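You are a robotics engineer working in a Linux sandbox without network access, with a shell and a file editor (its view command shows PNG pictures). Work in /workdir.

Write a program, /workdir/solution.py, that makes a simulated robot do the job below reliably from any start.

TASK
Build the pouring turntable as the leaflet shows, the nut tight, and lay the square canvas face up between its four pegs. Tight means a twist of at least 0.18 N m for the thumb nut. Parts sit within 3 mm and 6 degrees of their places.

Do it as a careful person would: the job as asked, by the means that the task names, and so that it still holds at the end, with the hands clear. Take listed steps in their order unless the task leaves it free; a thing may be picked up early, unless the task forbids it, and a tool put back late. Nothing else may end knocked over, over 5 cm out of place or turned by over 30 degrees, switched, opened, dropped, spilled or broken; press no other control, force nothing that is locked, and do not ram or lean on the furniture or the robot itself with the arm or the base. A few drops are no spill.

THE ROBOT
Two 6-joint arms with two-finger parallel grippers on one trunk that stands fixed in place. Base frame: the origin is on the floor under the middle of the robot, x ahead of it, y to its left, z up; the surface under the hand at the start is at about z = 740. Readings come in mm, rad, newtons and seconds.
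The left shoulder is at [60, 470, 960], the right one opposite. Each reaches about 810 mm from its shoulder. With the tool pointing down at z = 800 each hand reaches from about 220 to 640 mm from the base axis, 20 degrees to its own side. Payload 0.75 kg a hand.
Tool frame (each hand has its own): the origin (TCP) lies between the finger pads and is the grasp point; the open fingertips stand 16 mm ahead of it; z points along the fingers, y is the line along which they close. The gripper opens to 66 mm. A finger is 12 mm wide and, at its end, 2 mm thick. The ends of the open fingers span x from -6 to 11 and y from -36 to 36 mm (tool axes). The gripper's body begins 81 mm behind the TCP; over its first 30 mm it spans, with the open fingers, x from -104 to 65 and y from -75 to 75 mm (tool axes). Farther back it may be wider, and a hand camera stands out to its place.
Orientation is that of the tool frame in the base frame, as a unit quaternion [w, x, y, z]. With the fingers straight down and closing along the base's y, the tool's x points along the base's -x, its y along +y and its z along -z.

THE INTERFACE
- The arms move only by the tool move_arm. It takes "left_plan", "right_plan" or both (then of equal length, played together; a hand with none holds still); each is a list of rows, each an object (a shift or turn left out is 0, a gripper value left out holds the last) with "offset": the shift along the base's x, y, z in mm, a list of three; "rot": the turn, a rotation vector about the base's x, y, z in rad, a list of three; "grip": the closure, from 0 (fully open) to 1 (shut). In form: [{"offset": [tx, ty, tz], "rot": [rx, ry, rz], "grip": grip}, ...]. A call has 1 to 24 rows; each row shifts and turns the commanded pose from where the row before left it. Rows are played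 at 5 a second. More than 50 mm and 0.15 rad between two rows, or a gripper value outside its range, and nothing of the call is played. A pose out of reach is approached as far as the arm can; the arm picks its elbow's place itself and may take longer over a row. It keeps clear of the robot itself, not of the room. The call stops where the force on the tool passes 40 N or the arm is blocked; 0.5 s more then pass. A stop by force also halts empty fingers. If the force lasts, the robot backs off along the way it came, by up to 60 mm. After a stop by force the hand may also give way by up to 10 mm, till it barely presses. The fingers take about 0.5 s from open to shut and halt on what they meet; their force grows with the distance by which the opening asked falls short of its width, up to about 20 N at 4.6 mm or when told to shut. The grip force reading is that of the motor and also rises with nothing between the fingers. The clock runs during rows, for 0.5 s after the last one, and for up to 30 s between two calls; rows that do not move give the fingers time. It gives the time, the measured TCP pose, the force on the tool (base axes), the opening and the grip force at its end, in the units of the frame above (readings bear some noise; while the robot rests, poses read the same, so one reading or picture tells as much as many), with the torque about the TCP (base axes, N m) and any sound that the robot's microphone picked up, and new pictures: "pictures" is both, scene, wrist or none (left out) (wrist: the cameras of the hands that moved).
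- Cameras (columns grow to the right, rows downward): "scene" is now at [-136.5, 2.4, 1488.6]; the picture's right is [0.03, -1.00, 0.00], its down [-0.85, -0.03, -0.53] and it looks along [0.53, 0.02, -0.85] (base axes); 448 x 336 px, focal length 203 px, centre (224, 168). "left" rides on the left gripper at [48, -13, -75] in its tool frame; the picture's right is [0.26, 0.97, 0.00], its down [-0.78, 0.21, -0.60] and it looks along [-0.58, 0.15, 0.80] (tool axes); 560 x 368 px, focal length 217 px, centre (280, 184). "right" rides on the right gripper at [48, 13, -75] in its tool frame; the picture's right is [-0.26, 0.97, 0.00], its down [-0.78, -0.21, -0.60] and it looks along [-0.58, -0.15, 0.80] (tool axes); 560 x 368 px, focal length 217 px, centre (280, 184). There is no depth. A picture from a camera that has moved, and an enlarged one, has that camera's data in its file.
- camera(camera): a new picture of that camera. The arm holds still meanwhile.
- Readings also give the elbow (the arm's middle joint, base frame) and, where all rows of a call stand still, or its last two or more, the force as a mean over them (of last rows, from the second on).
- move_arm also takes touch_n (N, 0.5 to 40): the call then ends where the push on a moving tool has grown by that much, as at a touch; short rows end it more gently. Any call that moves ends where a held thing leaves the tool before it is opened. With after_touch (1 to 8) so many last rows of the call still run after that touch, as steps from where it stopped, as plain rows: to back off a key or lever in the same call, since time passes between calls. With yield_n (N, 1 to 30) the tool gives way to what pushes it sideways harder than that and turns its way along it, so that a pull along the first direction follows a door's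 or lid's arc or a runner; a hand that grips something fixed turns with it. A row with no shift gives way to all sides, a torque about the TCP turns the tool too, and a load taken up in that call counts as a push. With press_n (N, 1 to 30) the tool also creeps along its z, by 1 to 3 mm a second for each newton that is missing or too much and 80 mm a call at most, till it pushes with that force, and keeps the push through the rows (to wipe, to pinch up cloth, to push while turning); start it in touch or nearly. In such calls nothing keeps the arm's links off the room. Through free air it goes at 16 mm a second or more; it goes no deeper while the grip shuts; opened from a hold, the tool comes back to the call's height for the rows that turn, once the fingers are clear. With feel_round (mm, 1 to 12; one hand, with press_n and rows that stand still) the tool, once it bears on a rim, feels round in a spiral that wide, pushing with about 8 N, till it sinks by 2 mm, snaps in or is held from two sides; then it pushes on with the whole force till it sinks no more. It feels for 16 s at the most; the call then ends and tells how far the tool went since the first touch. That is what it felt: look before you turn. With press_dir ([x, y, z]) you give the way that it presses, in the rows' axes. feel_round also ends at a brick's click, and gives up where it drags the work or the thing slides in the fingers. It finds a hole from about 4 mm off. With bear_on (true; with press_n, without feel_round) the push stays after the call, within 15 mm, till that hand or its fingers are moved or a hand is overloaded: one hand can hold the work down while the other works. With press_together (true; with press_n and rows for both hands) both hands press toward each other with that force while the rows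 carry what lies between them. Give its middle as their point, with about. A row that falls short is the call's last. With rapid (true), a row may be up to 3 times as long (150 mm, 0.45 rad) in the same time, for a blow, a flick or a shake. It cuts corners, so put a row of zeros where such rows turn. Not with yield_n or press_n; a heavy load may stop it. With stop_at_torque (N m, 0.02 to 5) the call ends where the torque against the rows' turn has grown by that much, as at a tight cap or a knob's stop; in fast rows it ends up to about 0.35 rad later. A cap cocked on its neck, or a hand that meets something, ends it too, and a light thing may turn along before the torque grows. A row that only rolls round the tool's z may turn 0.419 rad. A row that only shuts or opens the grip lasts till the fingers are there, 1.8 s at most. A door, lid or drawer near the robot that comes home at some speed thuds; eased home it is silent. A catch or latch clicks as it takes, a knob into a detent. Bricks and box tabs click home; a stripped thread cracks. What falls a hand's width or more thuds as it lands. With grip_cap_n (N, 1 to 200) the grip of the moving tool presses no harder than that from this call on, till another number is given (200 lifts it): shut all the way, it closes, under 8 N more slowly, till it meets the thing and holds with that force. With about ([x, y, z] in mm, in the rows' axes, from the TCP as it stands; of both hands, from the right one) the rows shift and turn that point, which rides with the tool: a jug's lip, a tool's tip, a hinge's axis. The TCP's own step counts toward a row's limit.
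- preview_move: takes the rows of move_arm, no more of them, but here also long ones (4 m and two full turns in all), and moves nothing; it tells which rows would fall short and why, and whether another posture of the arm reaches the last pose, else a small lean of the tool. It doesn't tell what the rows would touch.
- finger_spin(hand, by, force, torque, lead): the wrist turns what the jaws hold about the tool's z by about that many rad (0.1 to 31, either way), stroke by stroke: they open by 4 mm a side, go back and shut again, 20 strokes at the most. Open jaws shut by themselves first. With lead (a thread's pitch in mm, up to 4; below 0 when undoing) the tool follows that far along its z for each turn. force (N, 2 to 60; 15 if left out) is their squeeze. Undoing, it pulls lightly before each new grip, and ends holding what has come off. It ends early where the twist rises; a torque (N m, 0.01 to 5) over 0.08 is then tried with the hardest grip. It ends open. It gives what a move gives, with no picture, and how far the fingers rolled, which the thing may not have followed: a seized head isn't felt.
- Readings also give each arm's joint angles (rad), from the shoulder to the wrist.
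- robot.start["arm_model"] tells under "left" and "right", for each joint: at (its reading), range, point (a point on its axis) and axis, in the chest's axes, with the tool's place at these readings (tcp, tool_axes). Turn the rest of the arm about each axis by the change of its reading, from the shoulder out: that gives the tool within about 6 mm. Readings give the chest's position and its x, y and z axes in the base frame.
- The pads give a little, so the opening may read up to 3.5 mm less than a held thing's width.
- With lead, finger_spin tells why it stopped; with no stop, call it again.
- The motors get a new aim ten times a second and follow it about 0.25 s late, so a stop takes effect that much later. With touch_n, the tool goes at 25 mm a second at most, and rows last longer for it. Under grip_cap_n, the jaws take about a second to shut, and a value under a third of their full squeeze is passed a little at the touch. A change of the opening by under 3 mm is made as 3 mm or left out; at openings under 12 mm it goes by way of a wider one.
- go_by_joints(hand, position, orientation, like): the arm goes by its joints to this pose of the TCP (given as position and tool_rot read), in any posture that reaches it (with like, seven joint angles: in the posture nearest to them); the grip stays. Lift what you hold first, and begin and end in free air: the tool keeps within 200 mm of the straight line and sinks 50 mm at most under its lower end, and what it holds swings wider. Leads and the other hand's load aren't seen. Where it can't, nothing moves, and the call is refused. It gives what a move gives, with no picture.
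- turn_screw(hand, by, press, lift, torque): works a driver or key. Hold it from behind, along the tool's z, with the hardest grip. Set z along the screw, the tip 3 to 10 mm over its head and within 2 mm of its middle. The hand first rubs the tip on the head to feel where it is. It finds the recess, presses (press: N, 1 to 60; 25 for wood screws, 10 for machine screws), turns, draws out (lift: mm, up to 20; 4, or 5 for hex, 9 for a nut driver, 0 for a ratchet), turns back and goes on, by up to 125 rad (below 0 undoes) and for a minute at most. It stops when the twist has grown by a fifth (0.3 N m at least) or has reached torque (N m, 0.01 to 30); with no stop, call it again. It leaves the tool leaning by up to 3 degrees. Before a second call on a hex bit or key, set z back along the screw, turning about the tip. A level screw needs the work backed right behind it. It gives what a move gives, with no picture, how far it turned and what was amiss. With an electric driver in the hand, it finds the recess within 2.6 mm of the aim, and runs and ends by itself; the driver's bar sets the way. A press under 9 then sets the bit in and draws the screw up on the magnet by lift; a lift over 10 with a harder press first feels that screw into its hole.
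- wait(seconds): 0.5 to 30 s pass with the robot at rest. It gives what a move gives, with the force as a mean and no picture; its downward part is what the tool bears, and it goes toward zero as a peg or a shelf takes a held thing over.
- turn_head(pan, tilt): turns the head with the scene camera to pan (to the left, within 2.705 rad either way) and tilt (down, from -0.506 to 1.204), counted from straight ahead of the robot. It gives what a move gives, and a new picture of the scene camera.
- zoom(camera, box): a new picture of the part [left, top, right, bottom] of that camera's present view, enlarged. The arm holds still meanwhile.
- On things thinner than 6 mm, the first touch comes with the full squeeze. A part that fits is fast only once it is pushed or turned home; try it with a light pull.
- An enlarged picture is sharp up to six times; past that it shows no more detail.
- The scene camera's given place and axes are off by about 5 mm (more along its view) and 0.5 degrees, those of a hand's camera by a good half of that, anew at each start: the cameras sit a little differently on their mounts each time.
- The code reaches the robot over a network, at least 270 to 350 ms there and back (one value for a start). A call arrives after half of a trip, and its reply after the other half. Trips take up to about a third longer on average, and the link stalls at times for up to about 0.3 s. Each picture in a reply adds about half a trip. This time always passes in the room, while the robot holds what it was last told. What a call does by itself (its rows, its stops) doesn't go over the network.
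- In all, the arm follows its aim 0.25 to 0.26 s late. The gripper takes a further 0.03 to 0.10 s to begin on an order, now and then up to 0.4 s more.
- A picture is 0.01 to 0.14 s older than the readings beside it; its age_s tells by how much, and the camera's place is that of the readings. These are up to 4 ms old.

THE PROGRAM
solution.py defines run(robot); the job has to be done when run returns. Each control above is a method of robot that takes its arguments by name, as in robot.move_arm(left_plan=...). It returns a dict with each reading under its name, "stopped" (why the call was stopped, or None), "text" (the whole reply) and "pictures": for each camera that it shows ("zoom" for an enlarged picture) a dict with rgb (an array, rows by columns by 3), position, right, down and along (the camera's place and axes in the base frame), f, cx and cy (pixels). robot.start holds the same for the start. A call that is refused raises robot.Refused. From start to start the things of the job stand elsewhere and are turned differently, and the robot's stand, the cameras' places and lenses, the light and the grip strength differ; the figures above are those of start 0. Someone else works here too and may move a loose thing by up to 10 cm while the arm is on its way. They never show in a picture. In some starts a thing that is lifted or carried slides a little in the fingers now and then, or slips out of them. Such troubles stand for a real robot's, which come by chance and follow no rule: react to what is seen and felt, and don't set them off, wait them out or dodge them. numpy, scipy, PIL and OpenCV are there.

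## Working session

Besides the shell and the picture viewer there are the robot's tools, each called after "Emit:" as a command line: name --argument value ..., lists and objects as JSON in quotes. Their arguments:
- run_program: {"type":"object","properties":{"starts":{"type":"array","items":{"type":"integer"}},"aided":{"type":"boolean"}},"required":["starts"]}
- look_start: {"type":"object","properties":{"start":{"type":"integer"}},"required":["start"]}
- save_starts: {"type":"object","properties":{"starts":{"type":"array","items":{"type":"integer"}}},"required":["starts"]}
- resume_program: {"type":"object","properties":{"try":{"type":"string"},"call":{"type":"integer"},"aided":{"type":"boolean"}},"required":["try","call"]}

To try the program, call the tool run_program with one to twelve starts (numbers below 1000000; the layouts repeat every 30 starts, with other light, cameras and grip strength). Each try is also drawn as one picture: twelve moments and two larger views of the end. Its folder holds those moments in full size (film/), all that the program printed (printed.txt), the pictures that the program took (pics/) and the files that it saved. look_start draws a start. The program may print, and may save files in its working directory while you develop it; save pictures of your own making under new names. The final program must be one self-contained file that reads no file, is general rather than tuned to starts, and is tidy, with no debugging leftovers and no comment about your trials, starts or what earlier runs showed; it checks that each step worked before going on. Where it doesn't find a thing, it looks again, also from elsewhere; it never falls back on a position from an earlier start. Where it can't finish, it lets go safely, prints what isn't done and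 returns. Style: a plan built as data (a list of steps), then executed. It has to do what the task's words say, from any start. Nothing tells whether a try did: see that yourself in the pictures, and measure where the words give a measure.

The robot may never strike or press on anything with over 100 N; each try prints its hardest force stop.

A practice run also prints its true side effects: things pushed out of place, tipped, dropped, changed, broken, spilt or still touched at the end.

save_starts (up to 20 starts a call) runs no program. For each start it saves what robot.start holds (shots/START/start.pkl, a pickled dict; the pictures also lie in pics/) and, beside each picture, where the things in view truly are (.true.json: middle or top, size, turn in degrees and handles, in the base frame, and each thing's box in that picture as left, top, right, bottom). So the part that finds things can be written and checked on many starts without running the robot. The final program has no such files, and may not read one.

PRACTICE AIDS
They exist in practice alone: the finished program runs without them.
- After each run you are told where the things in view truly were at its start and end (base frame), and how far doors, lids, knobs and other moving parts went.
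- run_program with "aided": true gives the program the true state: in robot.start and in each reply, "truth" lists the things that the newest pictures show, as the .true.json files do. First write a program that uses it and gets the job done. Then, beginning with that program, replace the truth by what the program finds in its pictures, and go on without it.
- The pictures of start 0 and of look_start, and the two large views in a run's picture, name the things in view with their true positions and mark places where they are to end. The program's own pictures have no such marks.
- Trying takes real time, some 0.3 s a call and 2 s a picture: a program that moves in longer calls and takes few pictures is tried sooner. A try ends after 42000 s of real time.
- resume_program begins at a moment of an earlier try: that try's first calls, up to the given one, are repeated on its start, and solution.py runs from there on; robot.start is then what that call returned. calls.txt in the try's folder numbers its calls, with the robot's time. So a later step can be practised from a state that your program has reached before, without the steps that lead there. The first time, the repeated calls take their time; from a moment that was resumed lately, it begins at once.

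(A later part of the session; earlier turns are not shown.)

```bash
cd /workdir; ls; wc src/*.py; ls runs | tail -20
```

```text
dev
listtruth.py
pics
runs
shots
solution.py
src
src_042
start0
   127    579   3425 src/10_geometry.py
   132    762   6385 src/20_arm.py
   228   1453  10794 src/30_shapes.py
    84    584   4422 src/40_vision.py
   357   2130  17978 src/50_world.py
   212   1120   9859 src/60_hand.py
   294   1847  15819 src/70_bench.py
   289   2074  15251 src/80_plans.py
   567   2862  27676 src/85_skills.py
    76    380   3446 src/90_plan.py
  2366  13791 115055 total
033_start4
034_start3
034_start4
035_start3
036_start3
037_start3
038_start0
038_start1
038_start2
038_start5
039_start2
040_start2
041_start2
042_start11
042_start4
042_start6
042_start7
042_start8
042_start9
043_start10
```

```bash
cd /workdir; cat src/10_geometry.py src/20_arm.py src/30_shapes.py
```

```text
"""Builds the pouring turntable and lays the canvas between its pegs.

Lengths are in mm, angles in rad. A pose is a 4x4 matrix; a twist is (shift, turn).
One Kalman filter holds the arms' and cameras' calibration together with the poses of
all things; it is fed by fitting edge models of the things to the pictures.
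"""
import contextlib
import itertools
import math
from dataclasses import dataclass, field, replace

import cv2
import numpy as np

TABLE = 740.0
SIDES = ("left", "right")


class Trouble(Exception):
    """A step did not work out."""


# ---------------------------------------------------------------- geometry

def rotation(vector):
    return cv2.Rodrigues(np.asarray(vector, float))[0]


def rotation_vector(R):
    w = np.array([R[2, 1] - R[1, 2], R[0, 2] - R[2, 0], R[1, 0] - R[0, 1]]) / 2
    sine, cosine = np.linalg.norm(w), (np.trace(R) - 1) / 2
    if sine < 1e-6:
        return w if cosine > 0 else cv2.Rodrigues(R.copy())[0].ravel()
    return w / sine * math.atan2(sine, cosine)


def pose(R=None, t=(0, 0, 0)):
    T = np.eye(4)
    if R is not None:
        T[:3, :3] = R
    T[:3, 3] = t
    return T


def shift(x=0.0, y=0.0, z=0.0):
    return pose(t=(x, y, z))


def turn_x(a):
    c, s = math.cos(a), math.sin(a)
    return np.array([[1, 0, 0, 0], [0, c, -s, 0], [0, s, c, 0], [0, 0, 0, 1]])


def turn_y(a):
    c, s = math.cos(a), math.sin(a)
    return np.array([[c, 0, s, 0], [0, 1, 0, 0], [-s, 0, c, 0], [0, 0, 0, 1]])


def turn_z(a):
    c, s = math.cos(a), math.sin(a)
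    return np.array([[c, -s, 0, 0], [s, c, 0, 0], [0, 0, 1, 0], [0, 0, 0, 1]])


def inverse(T):
    return pose(T[:3, :3].T, -T[:3, :3].T @ T[:3, 3])


def from_twist(x):
    return pose(rotation(x[3:]), x[:3])


def to_twist(T):
    return np.r_[T[:3, 3], rotation_vector(T[:3, :3])]


def step_between(A, B):
    """The shift and the turn, in base axes, that take pose A to pose B."""
    return np.r_[B[:3, 3] - A[:3, 3], rotation_vector(B[:3, :3] @ A[:3, :3].T)]


def stepped(T, step):
    return pose(rotation(step[3:]) @ T[:3, :3], T[:3, 3] + step[:3])


def adjoint(T):
    """Maps a twist in the frame T to the same motion in the frame that T is given in."""
    R, (x, y, z) = T[:3, :3], T[:3, 3]
    A = np.zeros((6, 6))
    A[:3, :3] = A[3:, 3:] = R
    A[:3, 3:] = np.array([[0, -z, y], [z, 0, -x], [-y, x, 0]]) @ R
    return A


def apply(T, points):
    return np.asarray(points, float) @ T[:3, :3].T + T[:3, 3]


def from_quaternion(q):
    w, x, y, z = np.asarray(q, float) / np.linalg.norm(q)
    return np.array([[1 - 2 * (y * y + z * z), 2 * (x * y - w * z), 2 * (x * z + w * y)],
                     [2 * (x * y + w * z), 1 - 2 * (x * x + z * z), 2 * (y * z - w * x)],
                     [2 * (x * z - w * y), 2 * (y * z + w * x), 1 - 2 * (x * x + y * y)]])


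def heading(T):
    return math.atan2(T[1, 0], T[0, 0])


def tilt(T):
    return math.acos(max(-1.0, min(1.0, T[2, 2])))


def wrap(angle, period=2 * math.pi):
    return (angle + period / 2) % period - period / 2


def backed_off(T, distance=55):
    """A pose of the tool, drawn back on the level against the way that it points."""
    return pose(t=-distance * T[:3, 2] * (1, 1, 0) / math.hypot(*T[:2, 2])) @ T


def apart(a, b):
    """Distance between two points or poses, seen from above."""
    a, b = (p[:2, 3] if np.ndim(p) == 2 else np.asarray(p[:2]) for p in (a, b))
    return float(np.linalg.norm(a - b))


# ---------------------------------------------------------------- arms

class Kinematics:
    """One arm as the robot's own model has it."""

    JOINTS = [0, 1, 3, 4, 5, 6]
    AXES = [2, 1, 1, 2, 1, 2]
    CRANK, UPPER, FOREARM, HAND = 59.55, 300.0, 299.9, 199.8

    def __init__(self, start, side):
        model = start["arm_model"][side]
        self.shoulder = np.array(model["point"][1]) + start["chest position"]
        self.signs = np.array([-1, 1, 1, -1, 1, -1]) if side == "left" else np.ones(6)
        self.low, self.high = np.array(model["range"])[self.JOINTS].T

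    def frames(self, q):
        """The frame of each joint, and last that of the tool."""
        turret = pose(t=self.shoulder) @ turn_z(q[0])
        upper = turret @ turn_y(q[1])
        elbow = upper @ shift(self.CRANK, 0, self.UPPER) @ turn_y(q[2])
        forearm = elbow @ shift(z=self.FOREARM) @ turn_z(q[3])
        wrist = forearm @ turn_y(q[4])
        flange = wrist @ turn_z(q[5])
        return [turret, upper, elbow, forearm, wrist, flange, flange @ shift(z=self.HAND)]

    def tool(self, q):
        return self.frames(q)[-1]

    def jacobian(self, q, origin=(0, 0, 0)):
        frames = np.array(self.frames(q)[:6])
        axes = frames[np.arange(6), :3, self.AXES]
        return np.vstack([np.cross(frames[:, :3, 3] - origin, axes).T, axes.T])

    def solve(self, T):
        """Joint angles for a tool pose, with the elbow up and the wrist not flipped; None if too far."""
        x, y, z = T[:3, 3] - self.HAND * T[:3, 2] - self.shoulder
        upper, crank = math.hypot(self.CRANK, self.UPPER), math.atan2(self.CRANK, self.UPPER)
        cosine = (x * x + y * y + z * z - upper ** 2 - self.FOREARM ** 2) / (2 * upper * self.FOREARM)
        if abs(cosine) > 1:
            return None
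        bend = math.acos(cosine)
        q0, q2 = math.atan2(y, x), bend + crank
        q1 = (math.atan2(math.hypot(x, y), z) - crank
              - math.atan2(self.FOREARM * math.sin(bend), upper + self.FOREARM * cosine))
        M = (turn_z(q0) @ turn_y(q1 + q2)).T @ T
        return np.array([q0, q1, q2, math.atan2(M[1, 2], M[0, 2]), tilt(M), math.atan2(M[2, 1], -M[2, 0])])

    def margin(self, q):
        """How far the joints stay from their ends, and the elbow and the wrist from being straight."""
        return min((q - self.low).min(), (self.high - q).min(), q[2] - 0.4, q[4] - 0.2)

    def refine(self, q, T):
        """The coarse joint readings, sharpened by the tool's pose."""
        weights = np.array([20, 20, 20, 1500, 1500, 1500.0])
        here = self.tool(q)
        J = self.jacobian(q, here[:3, 3]) * weights[:, None]
        return q + np.linalg.solve(J.T @ J + 1000.0 ** 2 * np.eye(6), J.T @ (step_between(here, T) * weights))


class Arm:
    """Drives one arm in its joints, allowing for how far each soft joint trails its command."""

    GIVE = np.array([6.3, 6.3, 6.3, 15, 15, 15]) * 1e-3                             # rad per N m
    BAND = np.array([[-3, -16, -7, 0, 0, 0], [3, 7, 4.5, 0, 0, 0]]) * 1e-3          # the lead that overcomes friction
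    SAG, SAG_AT = 5.4, (0, 0, -126)     # the weight that the motors leave to the joints' springs, and where on the tool

    def __init__(self, robot, side):
        self.robot, self.side = robot, side
        self.kinematics = Kinematics(robot.start, side)
        self.read(robot.start)

    def read(self, reply):
        get = lambda name: reply[f"{self.side}_{name}"]
        joints = np.array(get("joint angles"))[Kinematics.JOINTS] * self.kinematics.signs
        self.q = self.kinematics.refine(joints, pose(from_quaternion(get("tool_rot")), get("position")))
        self.gap = get("finger_gap")
        self.force, self.torque = np.array(get("force")), np.array(get("torque"))
        wrist = self.kinematics.frames(self.q)[4][:3, 3]
        self.lead = -self.GIVE * (self.kinematics.jacobian(self.q, wrist).T @ np.r_[self.force / 1000, self.torque])

    @property
    def twist(self):
        """The torque with which the last joint turns the tool clockwise, with that joint's friction."""
        return -self.torque @ self.kinematics.tool(self.q)[:3, 2]

    def lead_for(self, q, force, at):
        """The lead with which the arm pushes with this force at a point of the tool."""
        return self.GIVE * (np.asarray(force) / 1000 @ self.kinematics.jacobian(q, apply(self.kinematics.tool(q), at))[:3])

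    def command(self, q):
        """The pose to command for these joint angles."""
        return self.kinematics.tool(q + self.lead_for(q, (0, 0, self.SAG), self.SAG_AT))

    def rows(self, path, speed):
        """Rows through the joint angles in path, each of speed mm at most."""
        rows = []
        for a, b in itertools.pairwise(path):
            count, excess = 0, max(np.abs(b - a).max() / 0.1, 1)
            while excess >= 1:
                count = math.ceil(max(count, 1) * excess)
                steps = np.array([step_between(*pair)
                                  for pair in itertools.pairwise(map(self.command, np.linspace(a, b, count + 1)))])
                excess = (np.linalg.norm(steps.reshape(-1, 2, 3), axis=2) / (speed, 0.12)).max() - 0.15
            rows += [{"offset": step[:3].tolist(), "rot": step[3:].tolist()} for step in steps]
        return rows

    def play(self, rows, **options):
        """Plays rows; gives the reason if they were stopped."""
        for first in range(0, len(rows), 24):
            reply = self.robot.move_arm(**{f"{self.side}_plan": rows[first:first + 24]}, **options)
            self.read(reply)
            if reply["stopped"]:
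                return reply["stopped"]
        return None

    def drive(self, path, speed=35.0, **options):
        """Goes through the joint angles in path."""
        before, lead = self.q, np.clip(self.lead, *self.BAND)
        aims = [before + self.lead]
        for q in path:
            lead = np.where(np.abs(q - before) > 0.0015, np.where(q < before, *self.BAND), lead)
            aims.append(q + lead)
            before = q
        return self.play(self.rows(aims, speed), **options)

    def relax(self):
        """Takes the commanded pose back till the arm pushes on nothing."""
        for _ in range(3):
            self.play(self.rows([self.q + 0.65 * self.lead, self.q], 15.0))
            if np.abs(self.lead[:3]).max() < 0.006:
                break

# ---------------------------------------------------------------- shapes

@dataclass
class Circle:
    radius: float
    z: float
    x: float = 0.0

    @property
    def length(self):
        return 2 * math.pi * self.radius

    def sample(self, s, eye):
        c, n = np.cos(2 * np.pi * s), np.sin(2 * np.pi * s)
        return np.c_[self.x + self.radius * c, self.radius * n, 0 * s + self.z], np.c_[-n, c, 0 * s]


@dataclass
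class Line:
    a: tuple
    b: tuple

    @property
    def length(self):
        return math.dist(self.a, self.b)

    def sample(self, s, eye):
        along = np.subtract(self.b, self.a)
        return self.a + np.outer(s, along), np.tile(along / self.length, (len(s), 1))


@dataclass
class Cylinder:
    """An upright cylinder; as an edge, its two flanks."""
    radius: float
    low: float
    high: float

    @property
    def length(self):
        return 2 * (self.high - self.low)

    def sample(self, s, eye):
        half = math.acos(min(1.0, self.radius / max(math.hypot(eye[0], eye[1]), 1e-6)))
        angle = math.atan2(eye[1], eye[0]) + half * (-1.0) ** np.arange(len(s))
        points = np.c_[self.radius * np.cos(angle), self.radius * np.sin(angle),
                       self.low + s * (self.high - self.low)]
        return points, np.tile([0, 0, 1.0], (len(s), 1))

    def hides(self, points, rays, grow):
        with np.errstate(all="ignore"):
            a, b = ((z - points[:, 2]) / rays[:, 2] for z in (self.low - grow, self.high + grow))
            rr, rp = (rays[:, :2] ** 2).sum(1), (rays[:, :2] * points[:, :2]).sum(1)
            root = np.sqrt(rp ** 2 - rr * ((points[:, :2] ** 2).sum(1) - (self.radius + grow) ** 2))
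            enter = np.maximum(np.minimum(a, b), (-rp - root) / rr)
            leave = np.minimum(np.maximum(a, b), (-rp + root) / rr)
            return np.maximum(enter, 0) < np.minimum(leave, 1)

    def distance(self, points):
        out = np.c_[np.hypot(points[:, 0], points[:, 1]) - self.radius,
                    np.maximum(self.low - points[:, 2], points[:, 2] - self.high)]
        return np.linalg.norm(np.maximum(out, 0), axis=1) + np.minimum(out.max(1), 0)


class Convex:
    """The points p with normal . p <= offset for each of its faces."""

    def __init__(self, faces):
        faces = np.array(faces, float)
        faces /= np.linalg.norm(faces[:, :3], axis=1)[:, None]
        self.normals, self.offsets = faces[:, :3], faces[:, 3]

    def hides(self, points, rays, grow):
        rate = rays @ self.normals.T
        rate[np.abs(rate) < 1e-9] = 1e-9
        cross = (self.offsets + grow - points @ self.normals.T) / rate
        return np.where(rate < 0, cross, 0).max(1).clip(0) < np.where(rate > 0, cross, 1).min(1).clip(None, 1)

    def distance(self, points):
        return (points @ self.normals.T - self.offsets).max(1)


def box(x0, x1, y0, y1, z0, z1):
    return Convex([(-1, 0, 0, -x0), (1, 0, 0, x1), (0, -1, 0, -y0), (0, 1, 0, y1),
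                   (0, 0, -1, -z0), (0, 0, 1, z1)])


def rectangle(x0, x1, y0, y1, z):
    corners = [(x0, y0, z), (x1, y0, z), (x1, y1, z), (x0, y1, z), (x0, y0, z)]
    return [Line(a, b) for a, b in itertools.pairwise(corners)]


@dataclass
class Shape:
    """A thing in its own frame, whose origin lies in the middle of its underside."""
    edges: list
    solids: list
    colour: str = ""
    face: tuple = ()        # the face that shows the colour: half length, half width, height
    inner: float = 0.0      # within this radius that face shows something else
    period: float = 0.0     # the turn after which it looks the same; 0 for a round thing
    height: float = 0.0
    rests: tuple = ()       # the tilts at which it may lie when it has fallen over

    @property
    def radius(self):
        return math.hypot(*self.face[:2]) if self.period else self.face[0]

    def covers(self, x, y, grow=0.0):
        """Which places lie on the face, widened by grow."""
        if self.period:
            return (np.abs(x) <= self.face[0] + grow) & (np.abs(y) <= self.face[1] + grow)
        return np.hypot(x, y) <= self.face[0] + grow


def slab(half_length, half_width, height, colour, period=math.pi):
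    extent = (-half_length, half_length, -half_width, half_width)
    return Shape(rectangle(*extent, height), [box(*extent, 0, height)], colour,
                 (half_length, half_width, height), period=period, height=height)


def ring(radius, height, bore, colour, flanks=True):
    body = Cylinder(radius, 0, height)
    edges = [Circle(radius, height), Circle(bore, height)] + ([Circle(radius, 0), body] if flanks else [])
    return Shape(edges, [body], colour, (radius, radius, height), bore, height=height)


HOLE_REACH = 82.0       # from the middle of a cross arm to its end holes
END_HOLES = [Circle(4.3, 14, x) for x in (-HOLE_REACH, HOLE_REACH)]

SHAPES = {
    "foot": Shape([Circle(70, 10), Circle(70, 0), Circle(12, 24), Circle(12, 30), Cylinder(12, 24, 30),
                   Cylinder(5, 30, 60.5), Circle(5, 60.5), Circle(3.5, 62)],
                  [Cylinder(70, 0, 10), Cylinder(50, 10, 14.5), Cylinder(30, 14.5, 19.5), Cylinder(12, 19.5, 30),
                   Cylinder(5, 30, 60.5), Cylinder(3.5, 60.5, 62)], "dark", (70, 70, 20), 14, height=62),
    "bearing": ring(17.5, 11, 5.3, "grey", flanks=False),
    "hub": Shape([Circle(24, 28), Circle(24, 0), Cylinder(24, 0, 28), Cylinder(4, 28, 50), Circle(3, 51)],
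                 [Cylinder(24, 0, 28), Cylinder(4, 28, 50)], "dark", (24, 24, 28), 6, height=51,
                 rests=(1.57, 2.3)),
    "stud": Shape([Cylinder(4, 28, 50), Circle(3, 51)], [Cylinder(4, 28, 50), Cylinder(3, 50, 51)], face=(5, 5, 51), height=51),
    "blue arm": Shape(rectangle(-100, -15.6, -15, 15, 14) + rectangle(15.6, 100, -15, 15, 14) + END_HOLES
                      + [Circle(4.5, 6.7)] + [Line((-100, y, 0), (100, y, 0)) for y in (-15, 15)]
                      + [Line((-15.6, y, 6.7), (15.6, y, 6.7)) for y in (-15, 15)],
                      [box(-100, -15.6, -15, 15, 0, 14), box(15.6, 100, -15, 15, 0, 14),
                       box(-16, 16, -15, 15, 0, 6.7)], "blue", (100, 15, 14), 6, math.pi, 14),
    "pink arm": Shape(rectangle(-100, 100, -15, 15, 14) + END_HOLES + [Circle(4.5, 14)],
                      [box(-100, 100, -15, 15, 0, 14)], "pink", (100, 15, 14), 6, math.pi, 14),
    "washer": ring(12, 2, 4.3, "grey", flanks=False),
    "nut": ring(13.8, 11, 4.25, "brass", flanks=False),
    "peg": Shape([Circle(14, 24), Circle(14, 12), Cylinder(14, 12, 24), Cylinder(6, 24, 34), Circle(6, 34),
                  Circle(6, 24), Circle(2, 38), Cylinder(4, 1, 12), Circle(3.5, 0)],
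                 [Cylinder(14, 12, 24), Cylinder(6, 24, 34), Cylinder(4, 0, 12), Cylinder(2, 34, 38)],
                 "yellow", (14, 14, 24), height=38, rests=(0.84, 1.57, 2.24)),
    "canvas": Shape(rectangle(-75, 75, -75, 75, 17) + rectangle(-75, 75, -75, 75, 0)
                    + [Line((x, y, 0), (x, y, 17)) for x in (-75, 75) for y in (-75, 75)],
                    [box(-75, 75, -75, 75, 0, 17)], "white", (75, 75, 17), 0, math.pi / 2, 17),
    "stand": slab(30, 65, 40, "wood"),
    "peg block": slab(105, 20, 16, "wood"),
    "washer board": slab(55, 28, 8, "wood"),
    "rib": slab(4, 21, 8, "wood"),
    "leaflet": Shape([Line((0, -210, 4), (0, 210, 4))] + [Line((0, y, 4), (143, y, 264)) for y in (-210, 210)],
                     [Convex([(-260, 0, 143, 143 * 4), (1, 0, 0, 195), (0, -1, 0, 210), (0, 1, 0, 210),
                              (0, 0, 1, 266)])], "grey", (30, 210, 4), period=2 * math.pi, height=266),
    "spinning hand": Shape([], [Cylinder(35, 85, 145), Cylinder(62, 145, 180), Cylinder(82, 180, 198),
                                Cylinder(110, 198, 400)], face=(110, 110, 0), height=400),
    "deck": Shape([], [box(-400, 178, -700, 700, 0, 96)], face=(2000, 2000, 0)),
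}


def gripper_shape(gap):
    """A gripper in the tool's frame, with the edges of its fingertips."""
    edges = []
    solids = [box(-33, 33, -75, 75, -115, -81), box(38, 63, -25, 25, -100, -86),
              box(-104, -45, -26, 26, -165, -98), box(-40, 40, -40, 40, -235, -115)]
    for s in (-1, 1):
        y = gap / 2
        inner, outer = np.array([-2.5, s * y, 16]), np.array([7.2, s * (y + 1.5), 16])
        edges += [Line(inner, (7.2, s * y, 16)),
                  Line(inner, inner + 25 * np.array([-0.34, s * 0.095, -1])),
                  Line(outer, outer + 25 * np.array([0.2, s * 0.435, -1]))]
        solids.append(Convex([(0, 0, 1, 16), (0, 0, -1, 80), (0, -s, 0, -y),
                              (0, s, 0.435, y + 1.5 + 0.435 * 16),
                              (-1, 0, 0.34, 2.5 + 0.34 * 16), (1, 0, 0.2, 7.2 + 0.2 * 16)]))
        solids.append(box(0, 30, *sorted((s * (y + 10), s * (y + 45))), -81, -49))
    return Shape(edges, solids, face=(110, 110, 0), height=235)


def lattice(*ranges):
    """Points on the surface of a box that is given as (from, to, count) for each axis."""
    points = np.stack(np.meshgrid(*(np.linspace(*r) for r in ranges)), -1).reshape(-1, 3)
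    return points[((points == points.min(0)) | (points == points.max(0))).any(1)]


def finger_points(gap):
    sections = []
    for back, s in itertools.product((0, 4, 9, 15, 22, 30, 39, 49, 60, 72, 85), (-1, 1)):
        wide = min(back, 64)
        sections.append(lattice((-2.7 - 0.34 * wide, 7.4 + 0.2 * wide + 8 * (back > 60), 4),
                                (s * gap / 2, s * (gap / 2 + 2 + 0.435 * wide), 2 if back < 20 else 3),
                                (16 - back, 16 - back, 1)))
    return np.vstack(sections)


def body_points(side):
    """The gripper's rail, its two cameras and the wrist, in the tool's frame."""
    y = -13 if side == "left" else 13
    return np.vstack([lattice((-33, 33, 5), (-75, 75, 11), (-115, -81, 3)),
                      lattice((38, 63, 3), (y - 12, y + 12, 3), (-92, -66, 3)),
                      lattice((-104, -45, 5), (-26, 26, 4), (-165, -98, 4)),
                      lattice((-40, 40, 4), (-40, 40, 4), (-235, -115, 6))])


def shape_points(shape):
    """Points all over a thing's edges."""
    counts = [max(4, int(edge.length / 9)) for edge in shape.edges]
    points = np.vstack([edge.sample((np.arange(n) + 0.5) / n, (1e3, 0, 0))[0]
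                        for edge, n in zip(shape.edges, counts)])
    top = points[points[:, 2] == shape.face[2]]
    return np.vstack([points, top * [1, 1, 0]]) if len(shape.solids) == 1 else points


def lying(shape, angle):
    """The pose of a round thing that lies tipped by this angle, with its body over the origin."""
    body = shape.solids[0]
    rise = body.radius * math.sin(angle) + (body.high - body.low) / 2 * abs(math.cos(angle))
    return shift(z=rise) @ turn_y(angle) @ shift(z=-(body.low + body.high) / 2)
```

```bash
cd /workdir; cat src/40_vision.py src/50_world.py
```

```text
# ---------------------------------------------------------------- pictures

def camera_pose(picture):
    u, _, v = np.linalg.svd(np.array([picture["right"], picture["down"], picture["along"]], float).T)
    return pose(u @ v, picture["position"])


METALS = ("grey", "brass")     # they mirror, so their colour may fail


def shows_colour(rgb, colour, strict):
    """Which of these colours, scaled so that the table is (140, 95, 65), belong to a class."""
    r, g, b = np.moveaxis(np.log(np.maximum(rgb, 2)), -1, 0)
    red, warm, light = r - g, g - b, np.log(np.maximum(rgb.mean(-1), 2) / 100)
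    wide = 0.17 if strict else 0.23
    neutral, golden = (np.abs(red - 0.05) < wide) & (np.abs(warm) < wide), warm - red > 0.45
    bright = light - 2.5 * (red - 0.35)
    return {"dark": lambda: (neutral | (light < -1)) & (light < (-0.25 if strict else 0.5)),
            "grey": lambda: neutral & (light > (-0.3 if strict else -1.0)),
            "white": lambda: neutral & (light > (0.3 if strict else 0.0)),
            "blue": lambda: red + warm < -0.4,
            "pink": lambda: red - warm > 0.5,
            "yellow": lambda: golden & (warm > 0.95) & (bright > 0) if strict else golden,
            "brass": lambda: golden & (bright < 0.1) if strict else warm - red > 0.2,
            "wood": lambda: (warm - red > (0.12 if strict else 0.06)) & (red > 0.1)}[colour]()


class View:
    """A picture together with the frame of the camera that took it."""

    def __init__(self, picture, camera):
        self.camera, self.rgb = camera, np.asarray(picture["rgb"], np.float32)
        self.focal, self.centre = picture["f"], np.array([picture["cx"], picture["cy"]]) - 0.5
        self.size = np.array(self.rgb.shape[1::-1])
        self.smooth = cv2.GaussianBlur(self.rgb, (0, 0), 0.8)
        self.cache, self.gains = {}, np.ones(3)

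    def project(self, points):
        """Pixels of points that are given in the camera's frame."""
        return self.centre + self.focal * points[:, :2] / np.maximum(points[:, 2:], 1.0)

    def shows(self, points, border=4):
        pixels = self.project(points)
        return (points[:, 2] > 20) & (pixels > border).all(1) & (pixels < self.size - 1 - border).all(1)

    def colours(self, points):
        """The colours at points of the base frame, which must be in the picture."""
        x, y = np.rint(self.project(apply(inverse(self.camera.pose), points))).astype(int).T
        return self.smooth[y, x] * self.gains

    def slopes(self, blur):
        if blur not in self.cache:
            image = cv2.GaussianBlur(self.rgb, (0, 0), blur) * blur / 8
            gx, gy = cv2.Sobel(image, -1, 1, 0), cv2.Sobel(image, -1, 0, 1)
            self.cache[blur] = np.dstack([(gx * gx).sum(2), (gx * gy).sum(2), (gy * gy).sum(2)])
        return self.cache[blur]

    def edge_support(self, pixels, normals, blur):
        """How well each set of pixels lies on edges that run across the normals."""
        x, y = np.moveaxis(np.clip(np.rint(pixels), 0, self.size - 1).astype(int), -1, 0)
        g = self.slopes(blur)[y, x]
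        across = (g * np.c_[normals[:, 0] ** 2, 2 * normals.prod(1), normals[:, 1] ** 2]).sum(-1)
        along = g[..., 0] + g[..., 2] - across
        strength = np.maximum(np.sqrt(np.abs(across)) - np.sqrt(np.abs(along)), 0)
        return (strength / (strength + 6)).mean(-1)

    def nearest_edges(self, pixels, normals, spread):
        """The distance along each normal to the likeliest edge, and its weight."""
        steps = np.arange(-int(3 * spread + 3), int(3 * spread + 3) + 0.1, 0.5)
        tangents = np.c_[normals[:, 1], -normals[:, 0]]
        profile = 0
        for aside in (-1.5, 0, 1.5):
            at = ((pixels + aside * tangents)[:, None] + steps[:, None] * normals[:, None]).astype(np.float32)
            profile = profile + cv2.remap(self.smooth, at[..., 0], at[..., 1], cv2.INTER_LINEAR,
                                          borderMode=cv2.BORDER_REPLICATE) / 3
        slope = np.linalg.norm(profile[:, 2:] - profile[:, :-2], axis=2)
        a, b, c = slope[:, :-2], slope[:, 1:-1], slope[:, 2:]
        peak = (b >= a) & (b > c) & (b > 2)
        distance = steps[2:-2] + 0.25 * (a - c) / np.minimum(a - 2 * b + c, -1e-6) * peak
        weight = peak * b / (b + 6) * np.exp(-0.5 * (distance / spread) ** 2)
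        best = np.arange(len(pixels)), weight.argmax(1)
        return distance[best], weight[best]


# ---------------------------------------------------------------- the estimate of the world

class Frame:
    """A pose, known up to a twist in its own axes, that rides on a parent frame."""

    def __init__(self, world, parent, local, spread):
        self.world, self.parent, self.local = world, parent, local
        self.slots = world.add(self, spread)

    @property
    def pose(self):
        return self.local if self.parent is None else self.parent.pose @ self.local

    def jacobian(self):
        """How the frame moves, as a twist in the base frame, with each entry of the filter."""
        J = np.zeros((6, len(self.world.covariance))) if self.parent is None else self.parent.jacobian()
        J[:, self.slots] += adjoint(self.pose)
        return J

    def correct(self, change):
        self.local = self.local @ from_twist(change)


class Flange:
    """Where an arm truly ends: its base is shifted and its joints read off by fixed amounts."""

    def __init__(self, world, arm):
        self.world, self.arm, self.local = world, arm, np.zeros(9)
        self.slots = world.add(self, [5, 5, 5, 0.012, 0.015, 0.025, 0.045, 0.045, 0.05])
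        self.key = self.known = None

    def state(self):
        key = (self.arm.q.tobytes(), self.local.tobytes())
        if key != self.key:
            q, base = self.arm.q + self.local[3:], self.local[:3]
            self.key = key
            self.known = pose(t=base) @ self.arm.kinematics.tool(q), self.arm.kinematics.jacobian(q, -base)
        return self.known

    @property
    def pose(self):
        return self.state()[0]

    def jacobian(self):
        J = np.zeros((6, len(self.world.covariance)))
        J[:, self.slots] = np.c_[np.eye(6)[:, :3], self.state()[1]]
        return J

    def correct(self, change):
        self.local = self.local + change


class Thing(Frame):
    def __init__(self, world, name, shape, parent=None):
        super().__init__(world, parent, np.eye(4), np.zeros(6))
        self.name, self.shape, self.known = name, shape, parent is not None
        self.makes_way = parent is not None     # true of a gripper that is not busy

    @property
    def root(self):
        """The lowest of the things that this one is mounted on."""
        return self.parent.root if isinstance(self.parent, Thing) else self


@dataclass
class Match:
    """How a thing's model fits a picture."""
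    score: float = 0.0
    seen: float = 0.0       # the share of its edges that is in view
    surprise: float = 0.0   # how far it is from where it was expected, in standard deviations
    good: bool = False
    pose: np.ndarray = None

    def __bool__(self):
        return bool(self.good)


class World:
    """The Kalman filter over all frames."""

    def __init__(self):
        self.frames, self.things, self.covariance = [], [], np.zeros((0, 0))

    def add(self, frame, spread):
        old = len(self.covariance)
        self.covariance = np.pad(self.covariance, (0, len(spread)))
        self.covariance[old:, old:] = np.diag(np.square(spread))
        self.frames.append(frame)
        if isinstance(frame, Thing):
            self.things.append(frame)
        return slice(old, old + len(spread))

    def loosen(self, frame, spread, axes=None):
        """Adds doubt about a frame; axes is the pose, in that frame, in which spread is meant."""
        A = np.eye(len(spread)) if axes is None else adjoint(axes)
        self.covariance[frame.slots, frame.slots] += A @ np.diag(np.square(spread)) @ A.T

    def put(self, thing, parent, local, spread, axes=None):
        """Gives a thing a new place, forgetting the old one."""
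        thing.parent, thing.local, thing.known = parent, local, True
        self.covariance[thing.slots] = self.covariance[:, thing.slots] = 0
        self.loosen(thing, spread, axes)

    def hand_over(self, thing, parent):
        """Lets a thing ride on another frame from where it is."""
        T, J = thing.pose, thing.jacobian()
        F = np.eye(len(self.covariance))
        F[thing.slots] = adjoint(inverse(T)) @ (J if parent is None else J - parent.jacobian())
        self.covariance = F @ self.covariance @ F.T
        thing.parent, thing.local = parent, T if parent is None else inverse(parent.pose) @ T

    def pin(self, thing, axis, value, spread):
        """Takes in that one coordinate of a thing on its parent is known."""
        column = self.covariance[:, thing.slots.start + axis]
        gain = column / (column[thing.slots.start + axis] + spread ** 2)
        self.covariance = self.covariance - np.outer(gain, column)
        self.restore(self.snapshot(), gain * (value - thing.local[axis, 3]))

    def fade(self, frame, spread, keep):
        """Lets a frame's estimate fade toward none, with that spread."""
        frame.local = from_twist(keep * to_twist(frame.local))
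        self.covariance[frame.slots] *= keep
        self.covariance[:, frame.slots] *= keep
        self.loosen(frame, np.array(spread) * math.sqrt(1 - keep ** 2))

    def snapshot(self):
        return [frame.local for frame in self.frames]

    def restore(self, snapshot, change=None):
        for frame, local in zip(self.frames, snapshot):
            frame.local = local
            if change is not None:
                frame.correct(change[frame.slots])

    @staticmethod
    def relative(thing, other):
        """How the thing moves against another frame, in its own axes, with each entry of the filter."""
        return adjoint(inverse(thing.pose)) @ (thing.jacobian() - other.jacobian())

    def in_sight(self, view, points, skip=()):
        """Which points of the base frame are in the picture and not behind something."""
        camera = view.camera.pose
        visible = view.shows(apply(inverse(camera), points))
        for other in self.things:
            if other in skip or not other.known or not visible.any():
                continue
            back = inverse(other.pose)
            near, eye = apply(back, points[visible]), apply(back, camera[:3, 3])
            rays = eye - near
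            share = np.clip(-(near * rays).sum(1) / (rays * rays).sum(1), 0, 1)
            if np.linalg.norm(near + share[:, None] * rays, axis=1).min() > other.shape.radius + other.shape.height:
                continue
            grow = 1.0 if other.name == "gripper" else -0.12
            visible[visible] = ~np.any([solid.hides(near, rays, grow) for solid in other.shape.solids], 0)
        return visible

    def outline(self, view, thing):
        """Points and tangents of the thing's edges that should be seen, and their share of all."""
        T = thing.pose
        eye = apply(inverse(T), view.camera.pose[:3, 3])
        density = view.focal / max(np.linalg.norm(eye), 30) / 4
        counts = [int(np.clip(edge.length * density, 4, 70)) for edge in thing.shape.edges]
        samples = [edge.sample((np.arange(n) + 0.5) / n, eye) for edge, n in zip(thing.shape.edges, counts)]
        points, tangents = (np.vstack(part) for part in zip(*samples))
        if thing.name == "gripper":
            facing = np.ones(len(points), bool)
        else:
            facing = ~np.any([solid.hides(points, eye - points, -0.12) for solid in thing.shape.solids], 0)
        lengths = np.repeat([edge.length / n for edge, n in zip(thing.shape.edges, counts)], counts)[facing]
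        points, tangents = points[facing], tangents[facing]
        visible = self.in_sight(view, apply(T, points), skip=[thing])
        return points[visible], tangents[visible], lengths[visible].sum() / (lengths.sum() + 1e-9)

    @staticmethod
    def linearise(view, M, points, tangents):
        """Pixels and normals of edge points, and how the pixels move with a twist of the thing."""
        at = apply(M, points)
        lens = np.zeros((len(at), 2, 3))
        lens[:, 0, 0] = lens[:, 1, 1] = 1
        lens[:, :, 2] = -at[:, :2] / at[:, 2:]
        lens = lens * (view.focal / at[:, 2])[:, None, None] @ M[:3, :3]
        along = np.einsum("nij,nj->ni", lens, tangents)
        normals = np.c_[-along[:, 1], along[:, 0]] / (np.linalg.norm(along, axis=1)[:, None] + 1e-9)
        motion = np.concatenate([lens, np.cross(points[:, None], lens)], axis=2)
        return view.project(at), normals, motion, np.einsum("ni,nij->nj", normals, motion)

    @staticmethod
    def sweep(view, pixels, normals, motion, rows, doubt):
        """Searches the likely twists on a grid; gives the best and the grid's step in pixels."""
        values, vectors = np.linalg.eigh(doubt)
        root = vectors * np.sqrt(np.maximum(values, 0))
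        _, spreads, ways = np.linalg.svd(rows @ root / math.sqrt(len(rows)), full_matrices=False)
        spreads, ways = spreads[:6], ways[:6]
        if spreads[0] < 1.5:
            return None, 0.0
        step = 1.5
        while np.prod(2 * np.floor(3.2 * spreads / step) + 1) > 6000:
            step *= 1.25
        ranges = [np.arange(-n, n + 1) * step / max(s, 1e-9)
                  for s, n in zip(spreads, np.floor(3.2 * spreads / step))]
        grid = np.stack(np.meshgrid(*ranges), -1).reshape(-1, len(ranges))
        grid = grid[np.linalg.norm(grid, axis=1) < 3.6]
        twists = grid @ ways @ root.T
        some = np.linspace(0, len(pixels) - 1, min(len(pixels), 200)).astype(int)
        moved = pixels[some] + np.einsum("nij,kj->kni", motion[some], twists)
        support = view.edge_support(moved, normals[some], min(6, max(1, round(step * 0.6))))
        return twists[(support - 0.006 * (grid ** 2).sum(1)).argmax()], step

    def align(self, view, things):
        """Finds roughly how a camera stands, from all these things at once."""
        for _ in range(3):
            parts = []
            for thing in things:
                points, tangents, _ = self.outline(view, thing)
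                if len(points) >= 8:
                    M, H = inverse(view.camera.pose) @ thing.pose, self.relative(thing, view.camera)
                    pixels, normals, motion, rows = self.linearise(view, M, points, tangents)
                    parts.append((pixels, normals, motion @ H, rows @ H))
            if len(parts) < 3:
                return
            pixels, normals, motion, rows = map(np.concatenate, zip(*parts))
            P = self.covariance
            if ((rows @ P) * rows).sum(1).mean() < 4 ** 2:
                return
            change, step = self.sweep(view, pixels, normals, motion, rows, P)
            information = rows.T @ rows / len(rows) / (0.7 * step) ** 2
            self.restore(self.snapshot(), change)
            P = np.linalg.solve(np.eye(len(P)) + P @ information, P)
            self.covariance = (P + P.T) / 2

    def fit(self, view, thing, search=None, commit=True):
        """Fits the thing's edges to a picture and, if they fit, learns from it.

        search is the spread of the search in the thing's axes, if not that of the filter.
        """
        points, tangents, seen = self.outline(view, thing)
        if len(points) < 12 or (seen < 0.15 and thing.parent is None):
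            return Match()
        eye = apply(inverse(thing.pose), view.camera.pose[:3, 3])
        pixel = np.linalg.norm(eye) / view.focal
        size = min(thing.shape.radius, 40)
        slack = np.diag([0.05 ** 2 + (0.15 * pixel) ** 2] * 3 + [(0.1 / size) ** 2 + (0.3 * pixel / size) ** 2] * 3)
        slack[:3, :3] += np.outer(eye, eye) * ((0.02 ** 2 + (0.15 * pixel) ** 2) / size ** 2)
        slack += np.diag(np.square(view.camera.SLACK))
        before, P = self.snapshot(), self.covariance
        change, own = np.zeros(len(P)), np.zeros(6)
        H = self.relative(thing, view.camera)
        doubt = H @ P @ H.T + slack if search is None else np.diag(np.square(search))
        spreads, sweeps = [2.5, 1.8, 1.3, 1.0, 1.0], 3
        while spreads:
            M = inverse(view.camera.pose) @ thing.pose @ from_twist(own)
            pixels, normals, motion, rows = self.linearise(view, M, points, tangents)
            twist, step = self.sweep(view, pixels, normals, motion, rows, doubt) if sweeps else (None, 0)
            if twist is not None:
                information = rows.T @ rows / len(rows) / (0.4 * step) ** 2
                pull = information @ twist
                doubt = doubt @ np.linalg.inv(np.eye(6) + information / 4 @ doubt)
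                sweeps -= 1
            else:
                sweeps, spread = 0, spreads.pop(0)
                distance, weight = view.nearest_edges(pixels, normals, spread)
                information = rows.T @ (rows * weight[:, None]) / spread ** 2
                pull = rows.T @ (weight * distance) / spread ** 2
            H = self.relative(thing, view.camera)
            prior = H @ P @ H.T + slack
            gain = np.linalg.inv(np.eye(6) + information @ prior)
            push = gain @ (pull + information @ (H @ change + own))
            change, own = P @ H.T @ push, slack @ push
            self.restore(before, change)
            if sweeps or len(spreads) == 3:
                points, tangents, _ = self.outline(view, thing)
                if len(points) < 12:
                    self.restore(before)
                    return Match(seen=seen)
        match = Match(float(weight.mean()), seen, math.sqrt(max(push @ prior @ push, 0)), pose=thing.pose)
        match.good = match.score > 0.33 and match.surprise < 6 and (search is None and thing.shape.colour in METALS
                                                                    or self.has_colour(view, thing))
        if match.good and commit:
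            P = P - P @ H.T @ gain @ information @ H @ P
            self.covariance = (P + P.T) / 2
        else:
            self.restore(before)
        return match

    def has_colour(self, view, thing):
        shape = thing.shape
        if not shape.colour or thing.name == "leaflet":
            return True
        x, y = np.mgrid[-1:1:11j, -1:1:11j].reshape(2, -1) * np.array(shape.face[:2])[:, None]
        on_face = shape.covers(x, y, -1.5) & (np.hypot(x, y) > shape.inner + 1)
        points = apply(thing.pose, np.c_[x, y, 0 * x + shape.face[2]][on_face])
        points = points[self.in_sight(view, points)]
        return len(points) < 6 or shows_colour(view.colours(points), shape.colour, False).mean() > 0.4

    def balance(self, view):
        """Sets a picture's colour gains by the bare table; False if too little of it is seen."""
        camera = view.camera.pose
        pixels = np.mgrid[0.05:0.95:24j, 0.05:0.95:16j].reshape(2, -1).T * view.size
        rays = np.c_[(pixels - view.centre) / view.focal, np.ones(len(pixels))] @ camera[:3, :3].T
        rays = rays[rays[:, 2] < -0.1]
        points = camera[:3, 3] + rays * ((TABLE + 0.5 - camera[2, 3]) / rays[:, 2:])
        points = points[(np.abs(points[:, 0] - 410) < 210) & (np.abs(points[:, 1]) < 480)]
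        points = points[self.in_sight(view, points)]
        if len(points) < 30:
            return False
        view.gains = np.ones(3)
        view.gains = np.array([140, 95, 65]) / np.maximum(np.median(view.colours(points), 0), 5)
        return True

    def candidates(self, view, thing, level):
        """Places at which a thing that stands on that level might be, by its colour, best first."""
        shape = thing.shape
        cell = 1.5 if shape.radius < 30 else 3.0
        x, y = np.mgrid[150:798:cell, -552:552:cell]
        points = np.stack([x, y, np.full(x.shape, level + shape.face[2] + 0.5)], -1)
        eye, stride = view.camera.pose[:3, 3], round(6 / cell)
        some = points[stride // 2::stride, stride // 2::stride]
        rays = some.reshape(-1, 3) - eye
        supports = [other for other in self.things if other.shape.colour == "wood"]
        valid = self.in_sight(view, eye + rays * (TABLE - eye[2]) / rays[:, 2:], skip=supports + [thing])
        valid &= view.focal > 0.42 * np.linalg.norm(rays, axis=1)
        valid = np.kron(valid.reshape(some.shape[:2]), np.ones((stride, stride), bool)).ravel()
        points = points.reshape(-1, 3)
        valid[valid] = view.shows(apply(inverse(view.camera.pose), points[valid]))
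        if valid.sum() < 50:
            return []
        hit = np.zeros(x.size, np.float32)
        hit[valid] = shows_colour(view.colours(points[valid]), shape.colour, True)
        if hit.sum() * cell ** 2 < 0.5 * shape.face[0] * shape.face[1]:
            return []
        hit, valid = hit.reshape(x.shape), valid.reshape(x.shape).astype(np.float32)
        rim = min(20, 0.3 * shape.radius + 3)
        half = int((shape.radius + 2 * rim) / cell)
        u, v = np.mgrid[-half:half + 1, -half:half + 1] * cell
        best, yaws = np.full(x.shape, -1.0), np.zeros(x.shape)
        angles = np.arange(0, shape.period, 8 / shape.radius) if shape.period else [0.0]
        for yaw in np.arange(-0.5, 0.5, 0.03) if thing.name == "leaflet" else angles:
            a, b = u * math.cos(yaw) + v * math.sin(yaw), v * math.cos(yaw) - u * math.sin(yaw)
            inside = shape.covers(a, b) & (np.hypot(a, b) >= shape.inner)
            around = shape.covers(a, b, rim + 2) & ~shape.covers(a, b, 2)
            if thing.name == "leaflet":
                inside, around = inside & (a > 0), (inside & (a < -3)) | (around & (a > 0) & (a < shape.face[0]))
            (sum_in, seen_in), (sum_out, seen_out) = (
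                [cv2.filter2D(image, -1, (mask / mask.sum()).astype(np.float32), borderType=cv2.BORDER_CONSTANT)
                 for image in (hit, valid)] for mask in (inside, around))
            score = sum_in / (seen_in + 0.03) - 0.8 * sum_out / (seen_out + 0.03)
            score = np.where(seen_in > 0.45, score, -1)
            yaws[score > best] = yaw
            best = np.maximum(best, score)
        found = []
        while len(found) < 4 and best.max() > 0.3:
            at = np.unravel_index(best.argmax(), best.shape)
            found.append(shift(x[at], y[at], level) @ turn_z(yaws[at]))
            best[np.hypot(x - x[at], y - y[at]) < shape.radius] = -1
        return found
```

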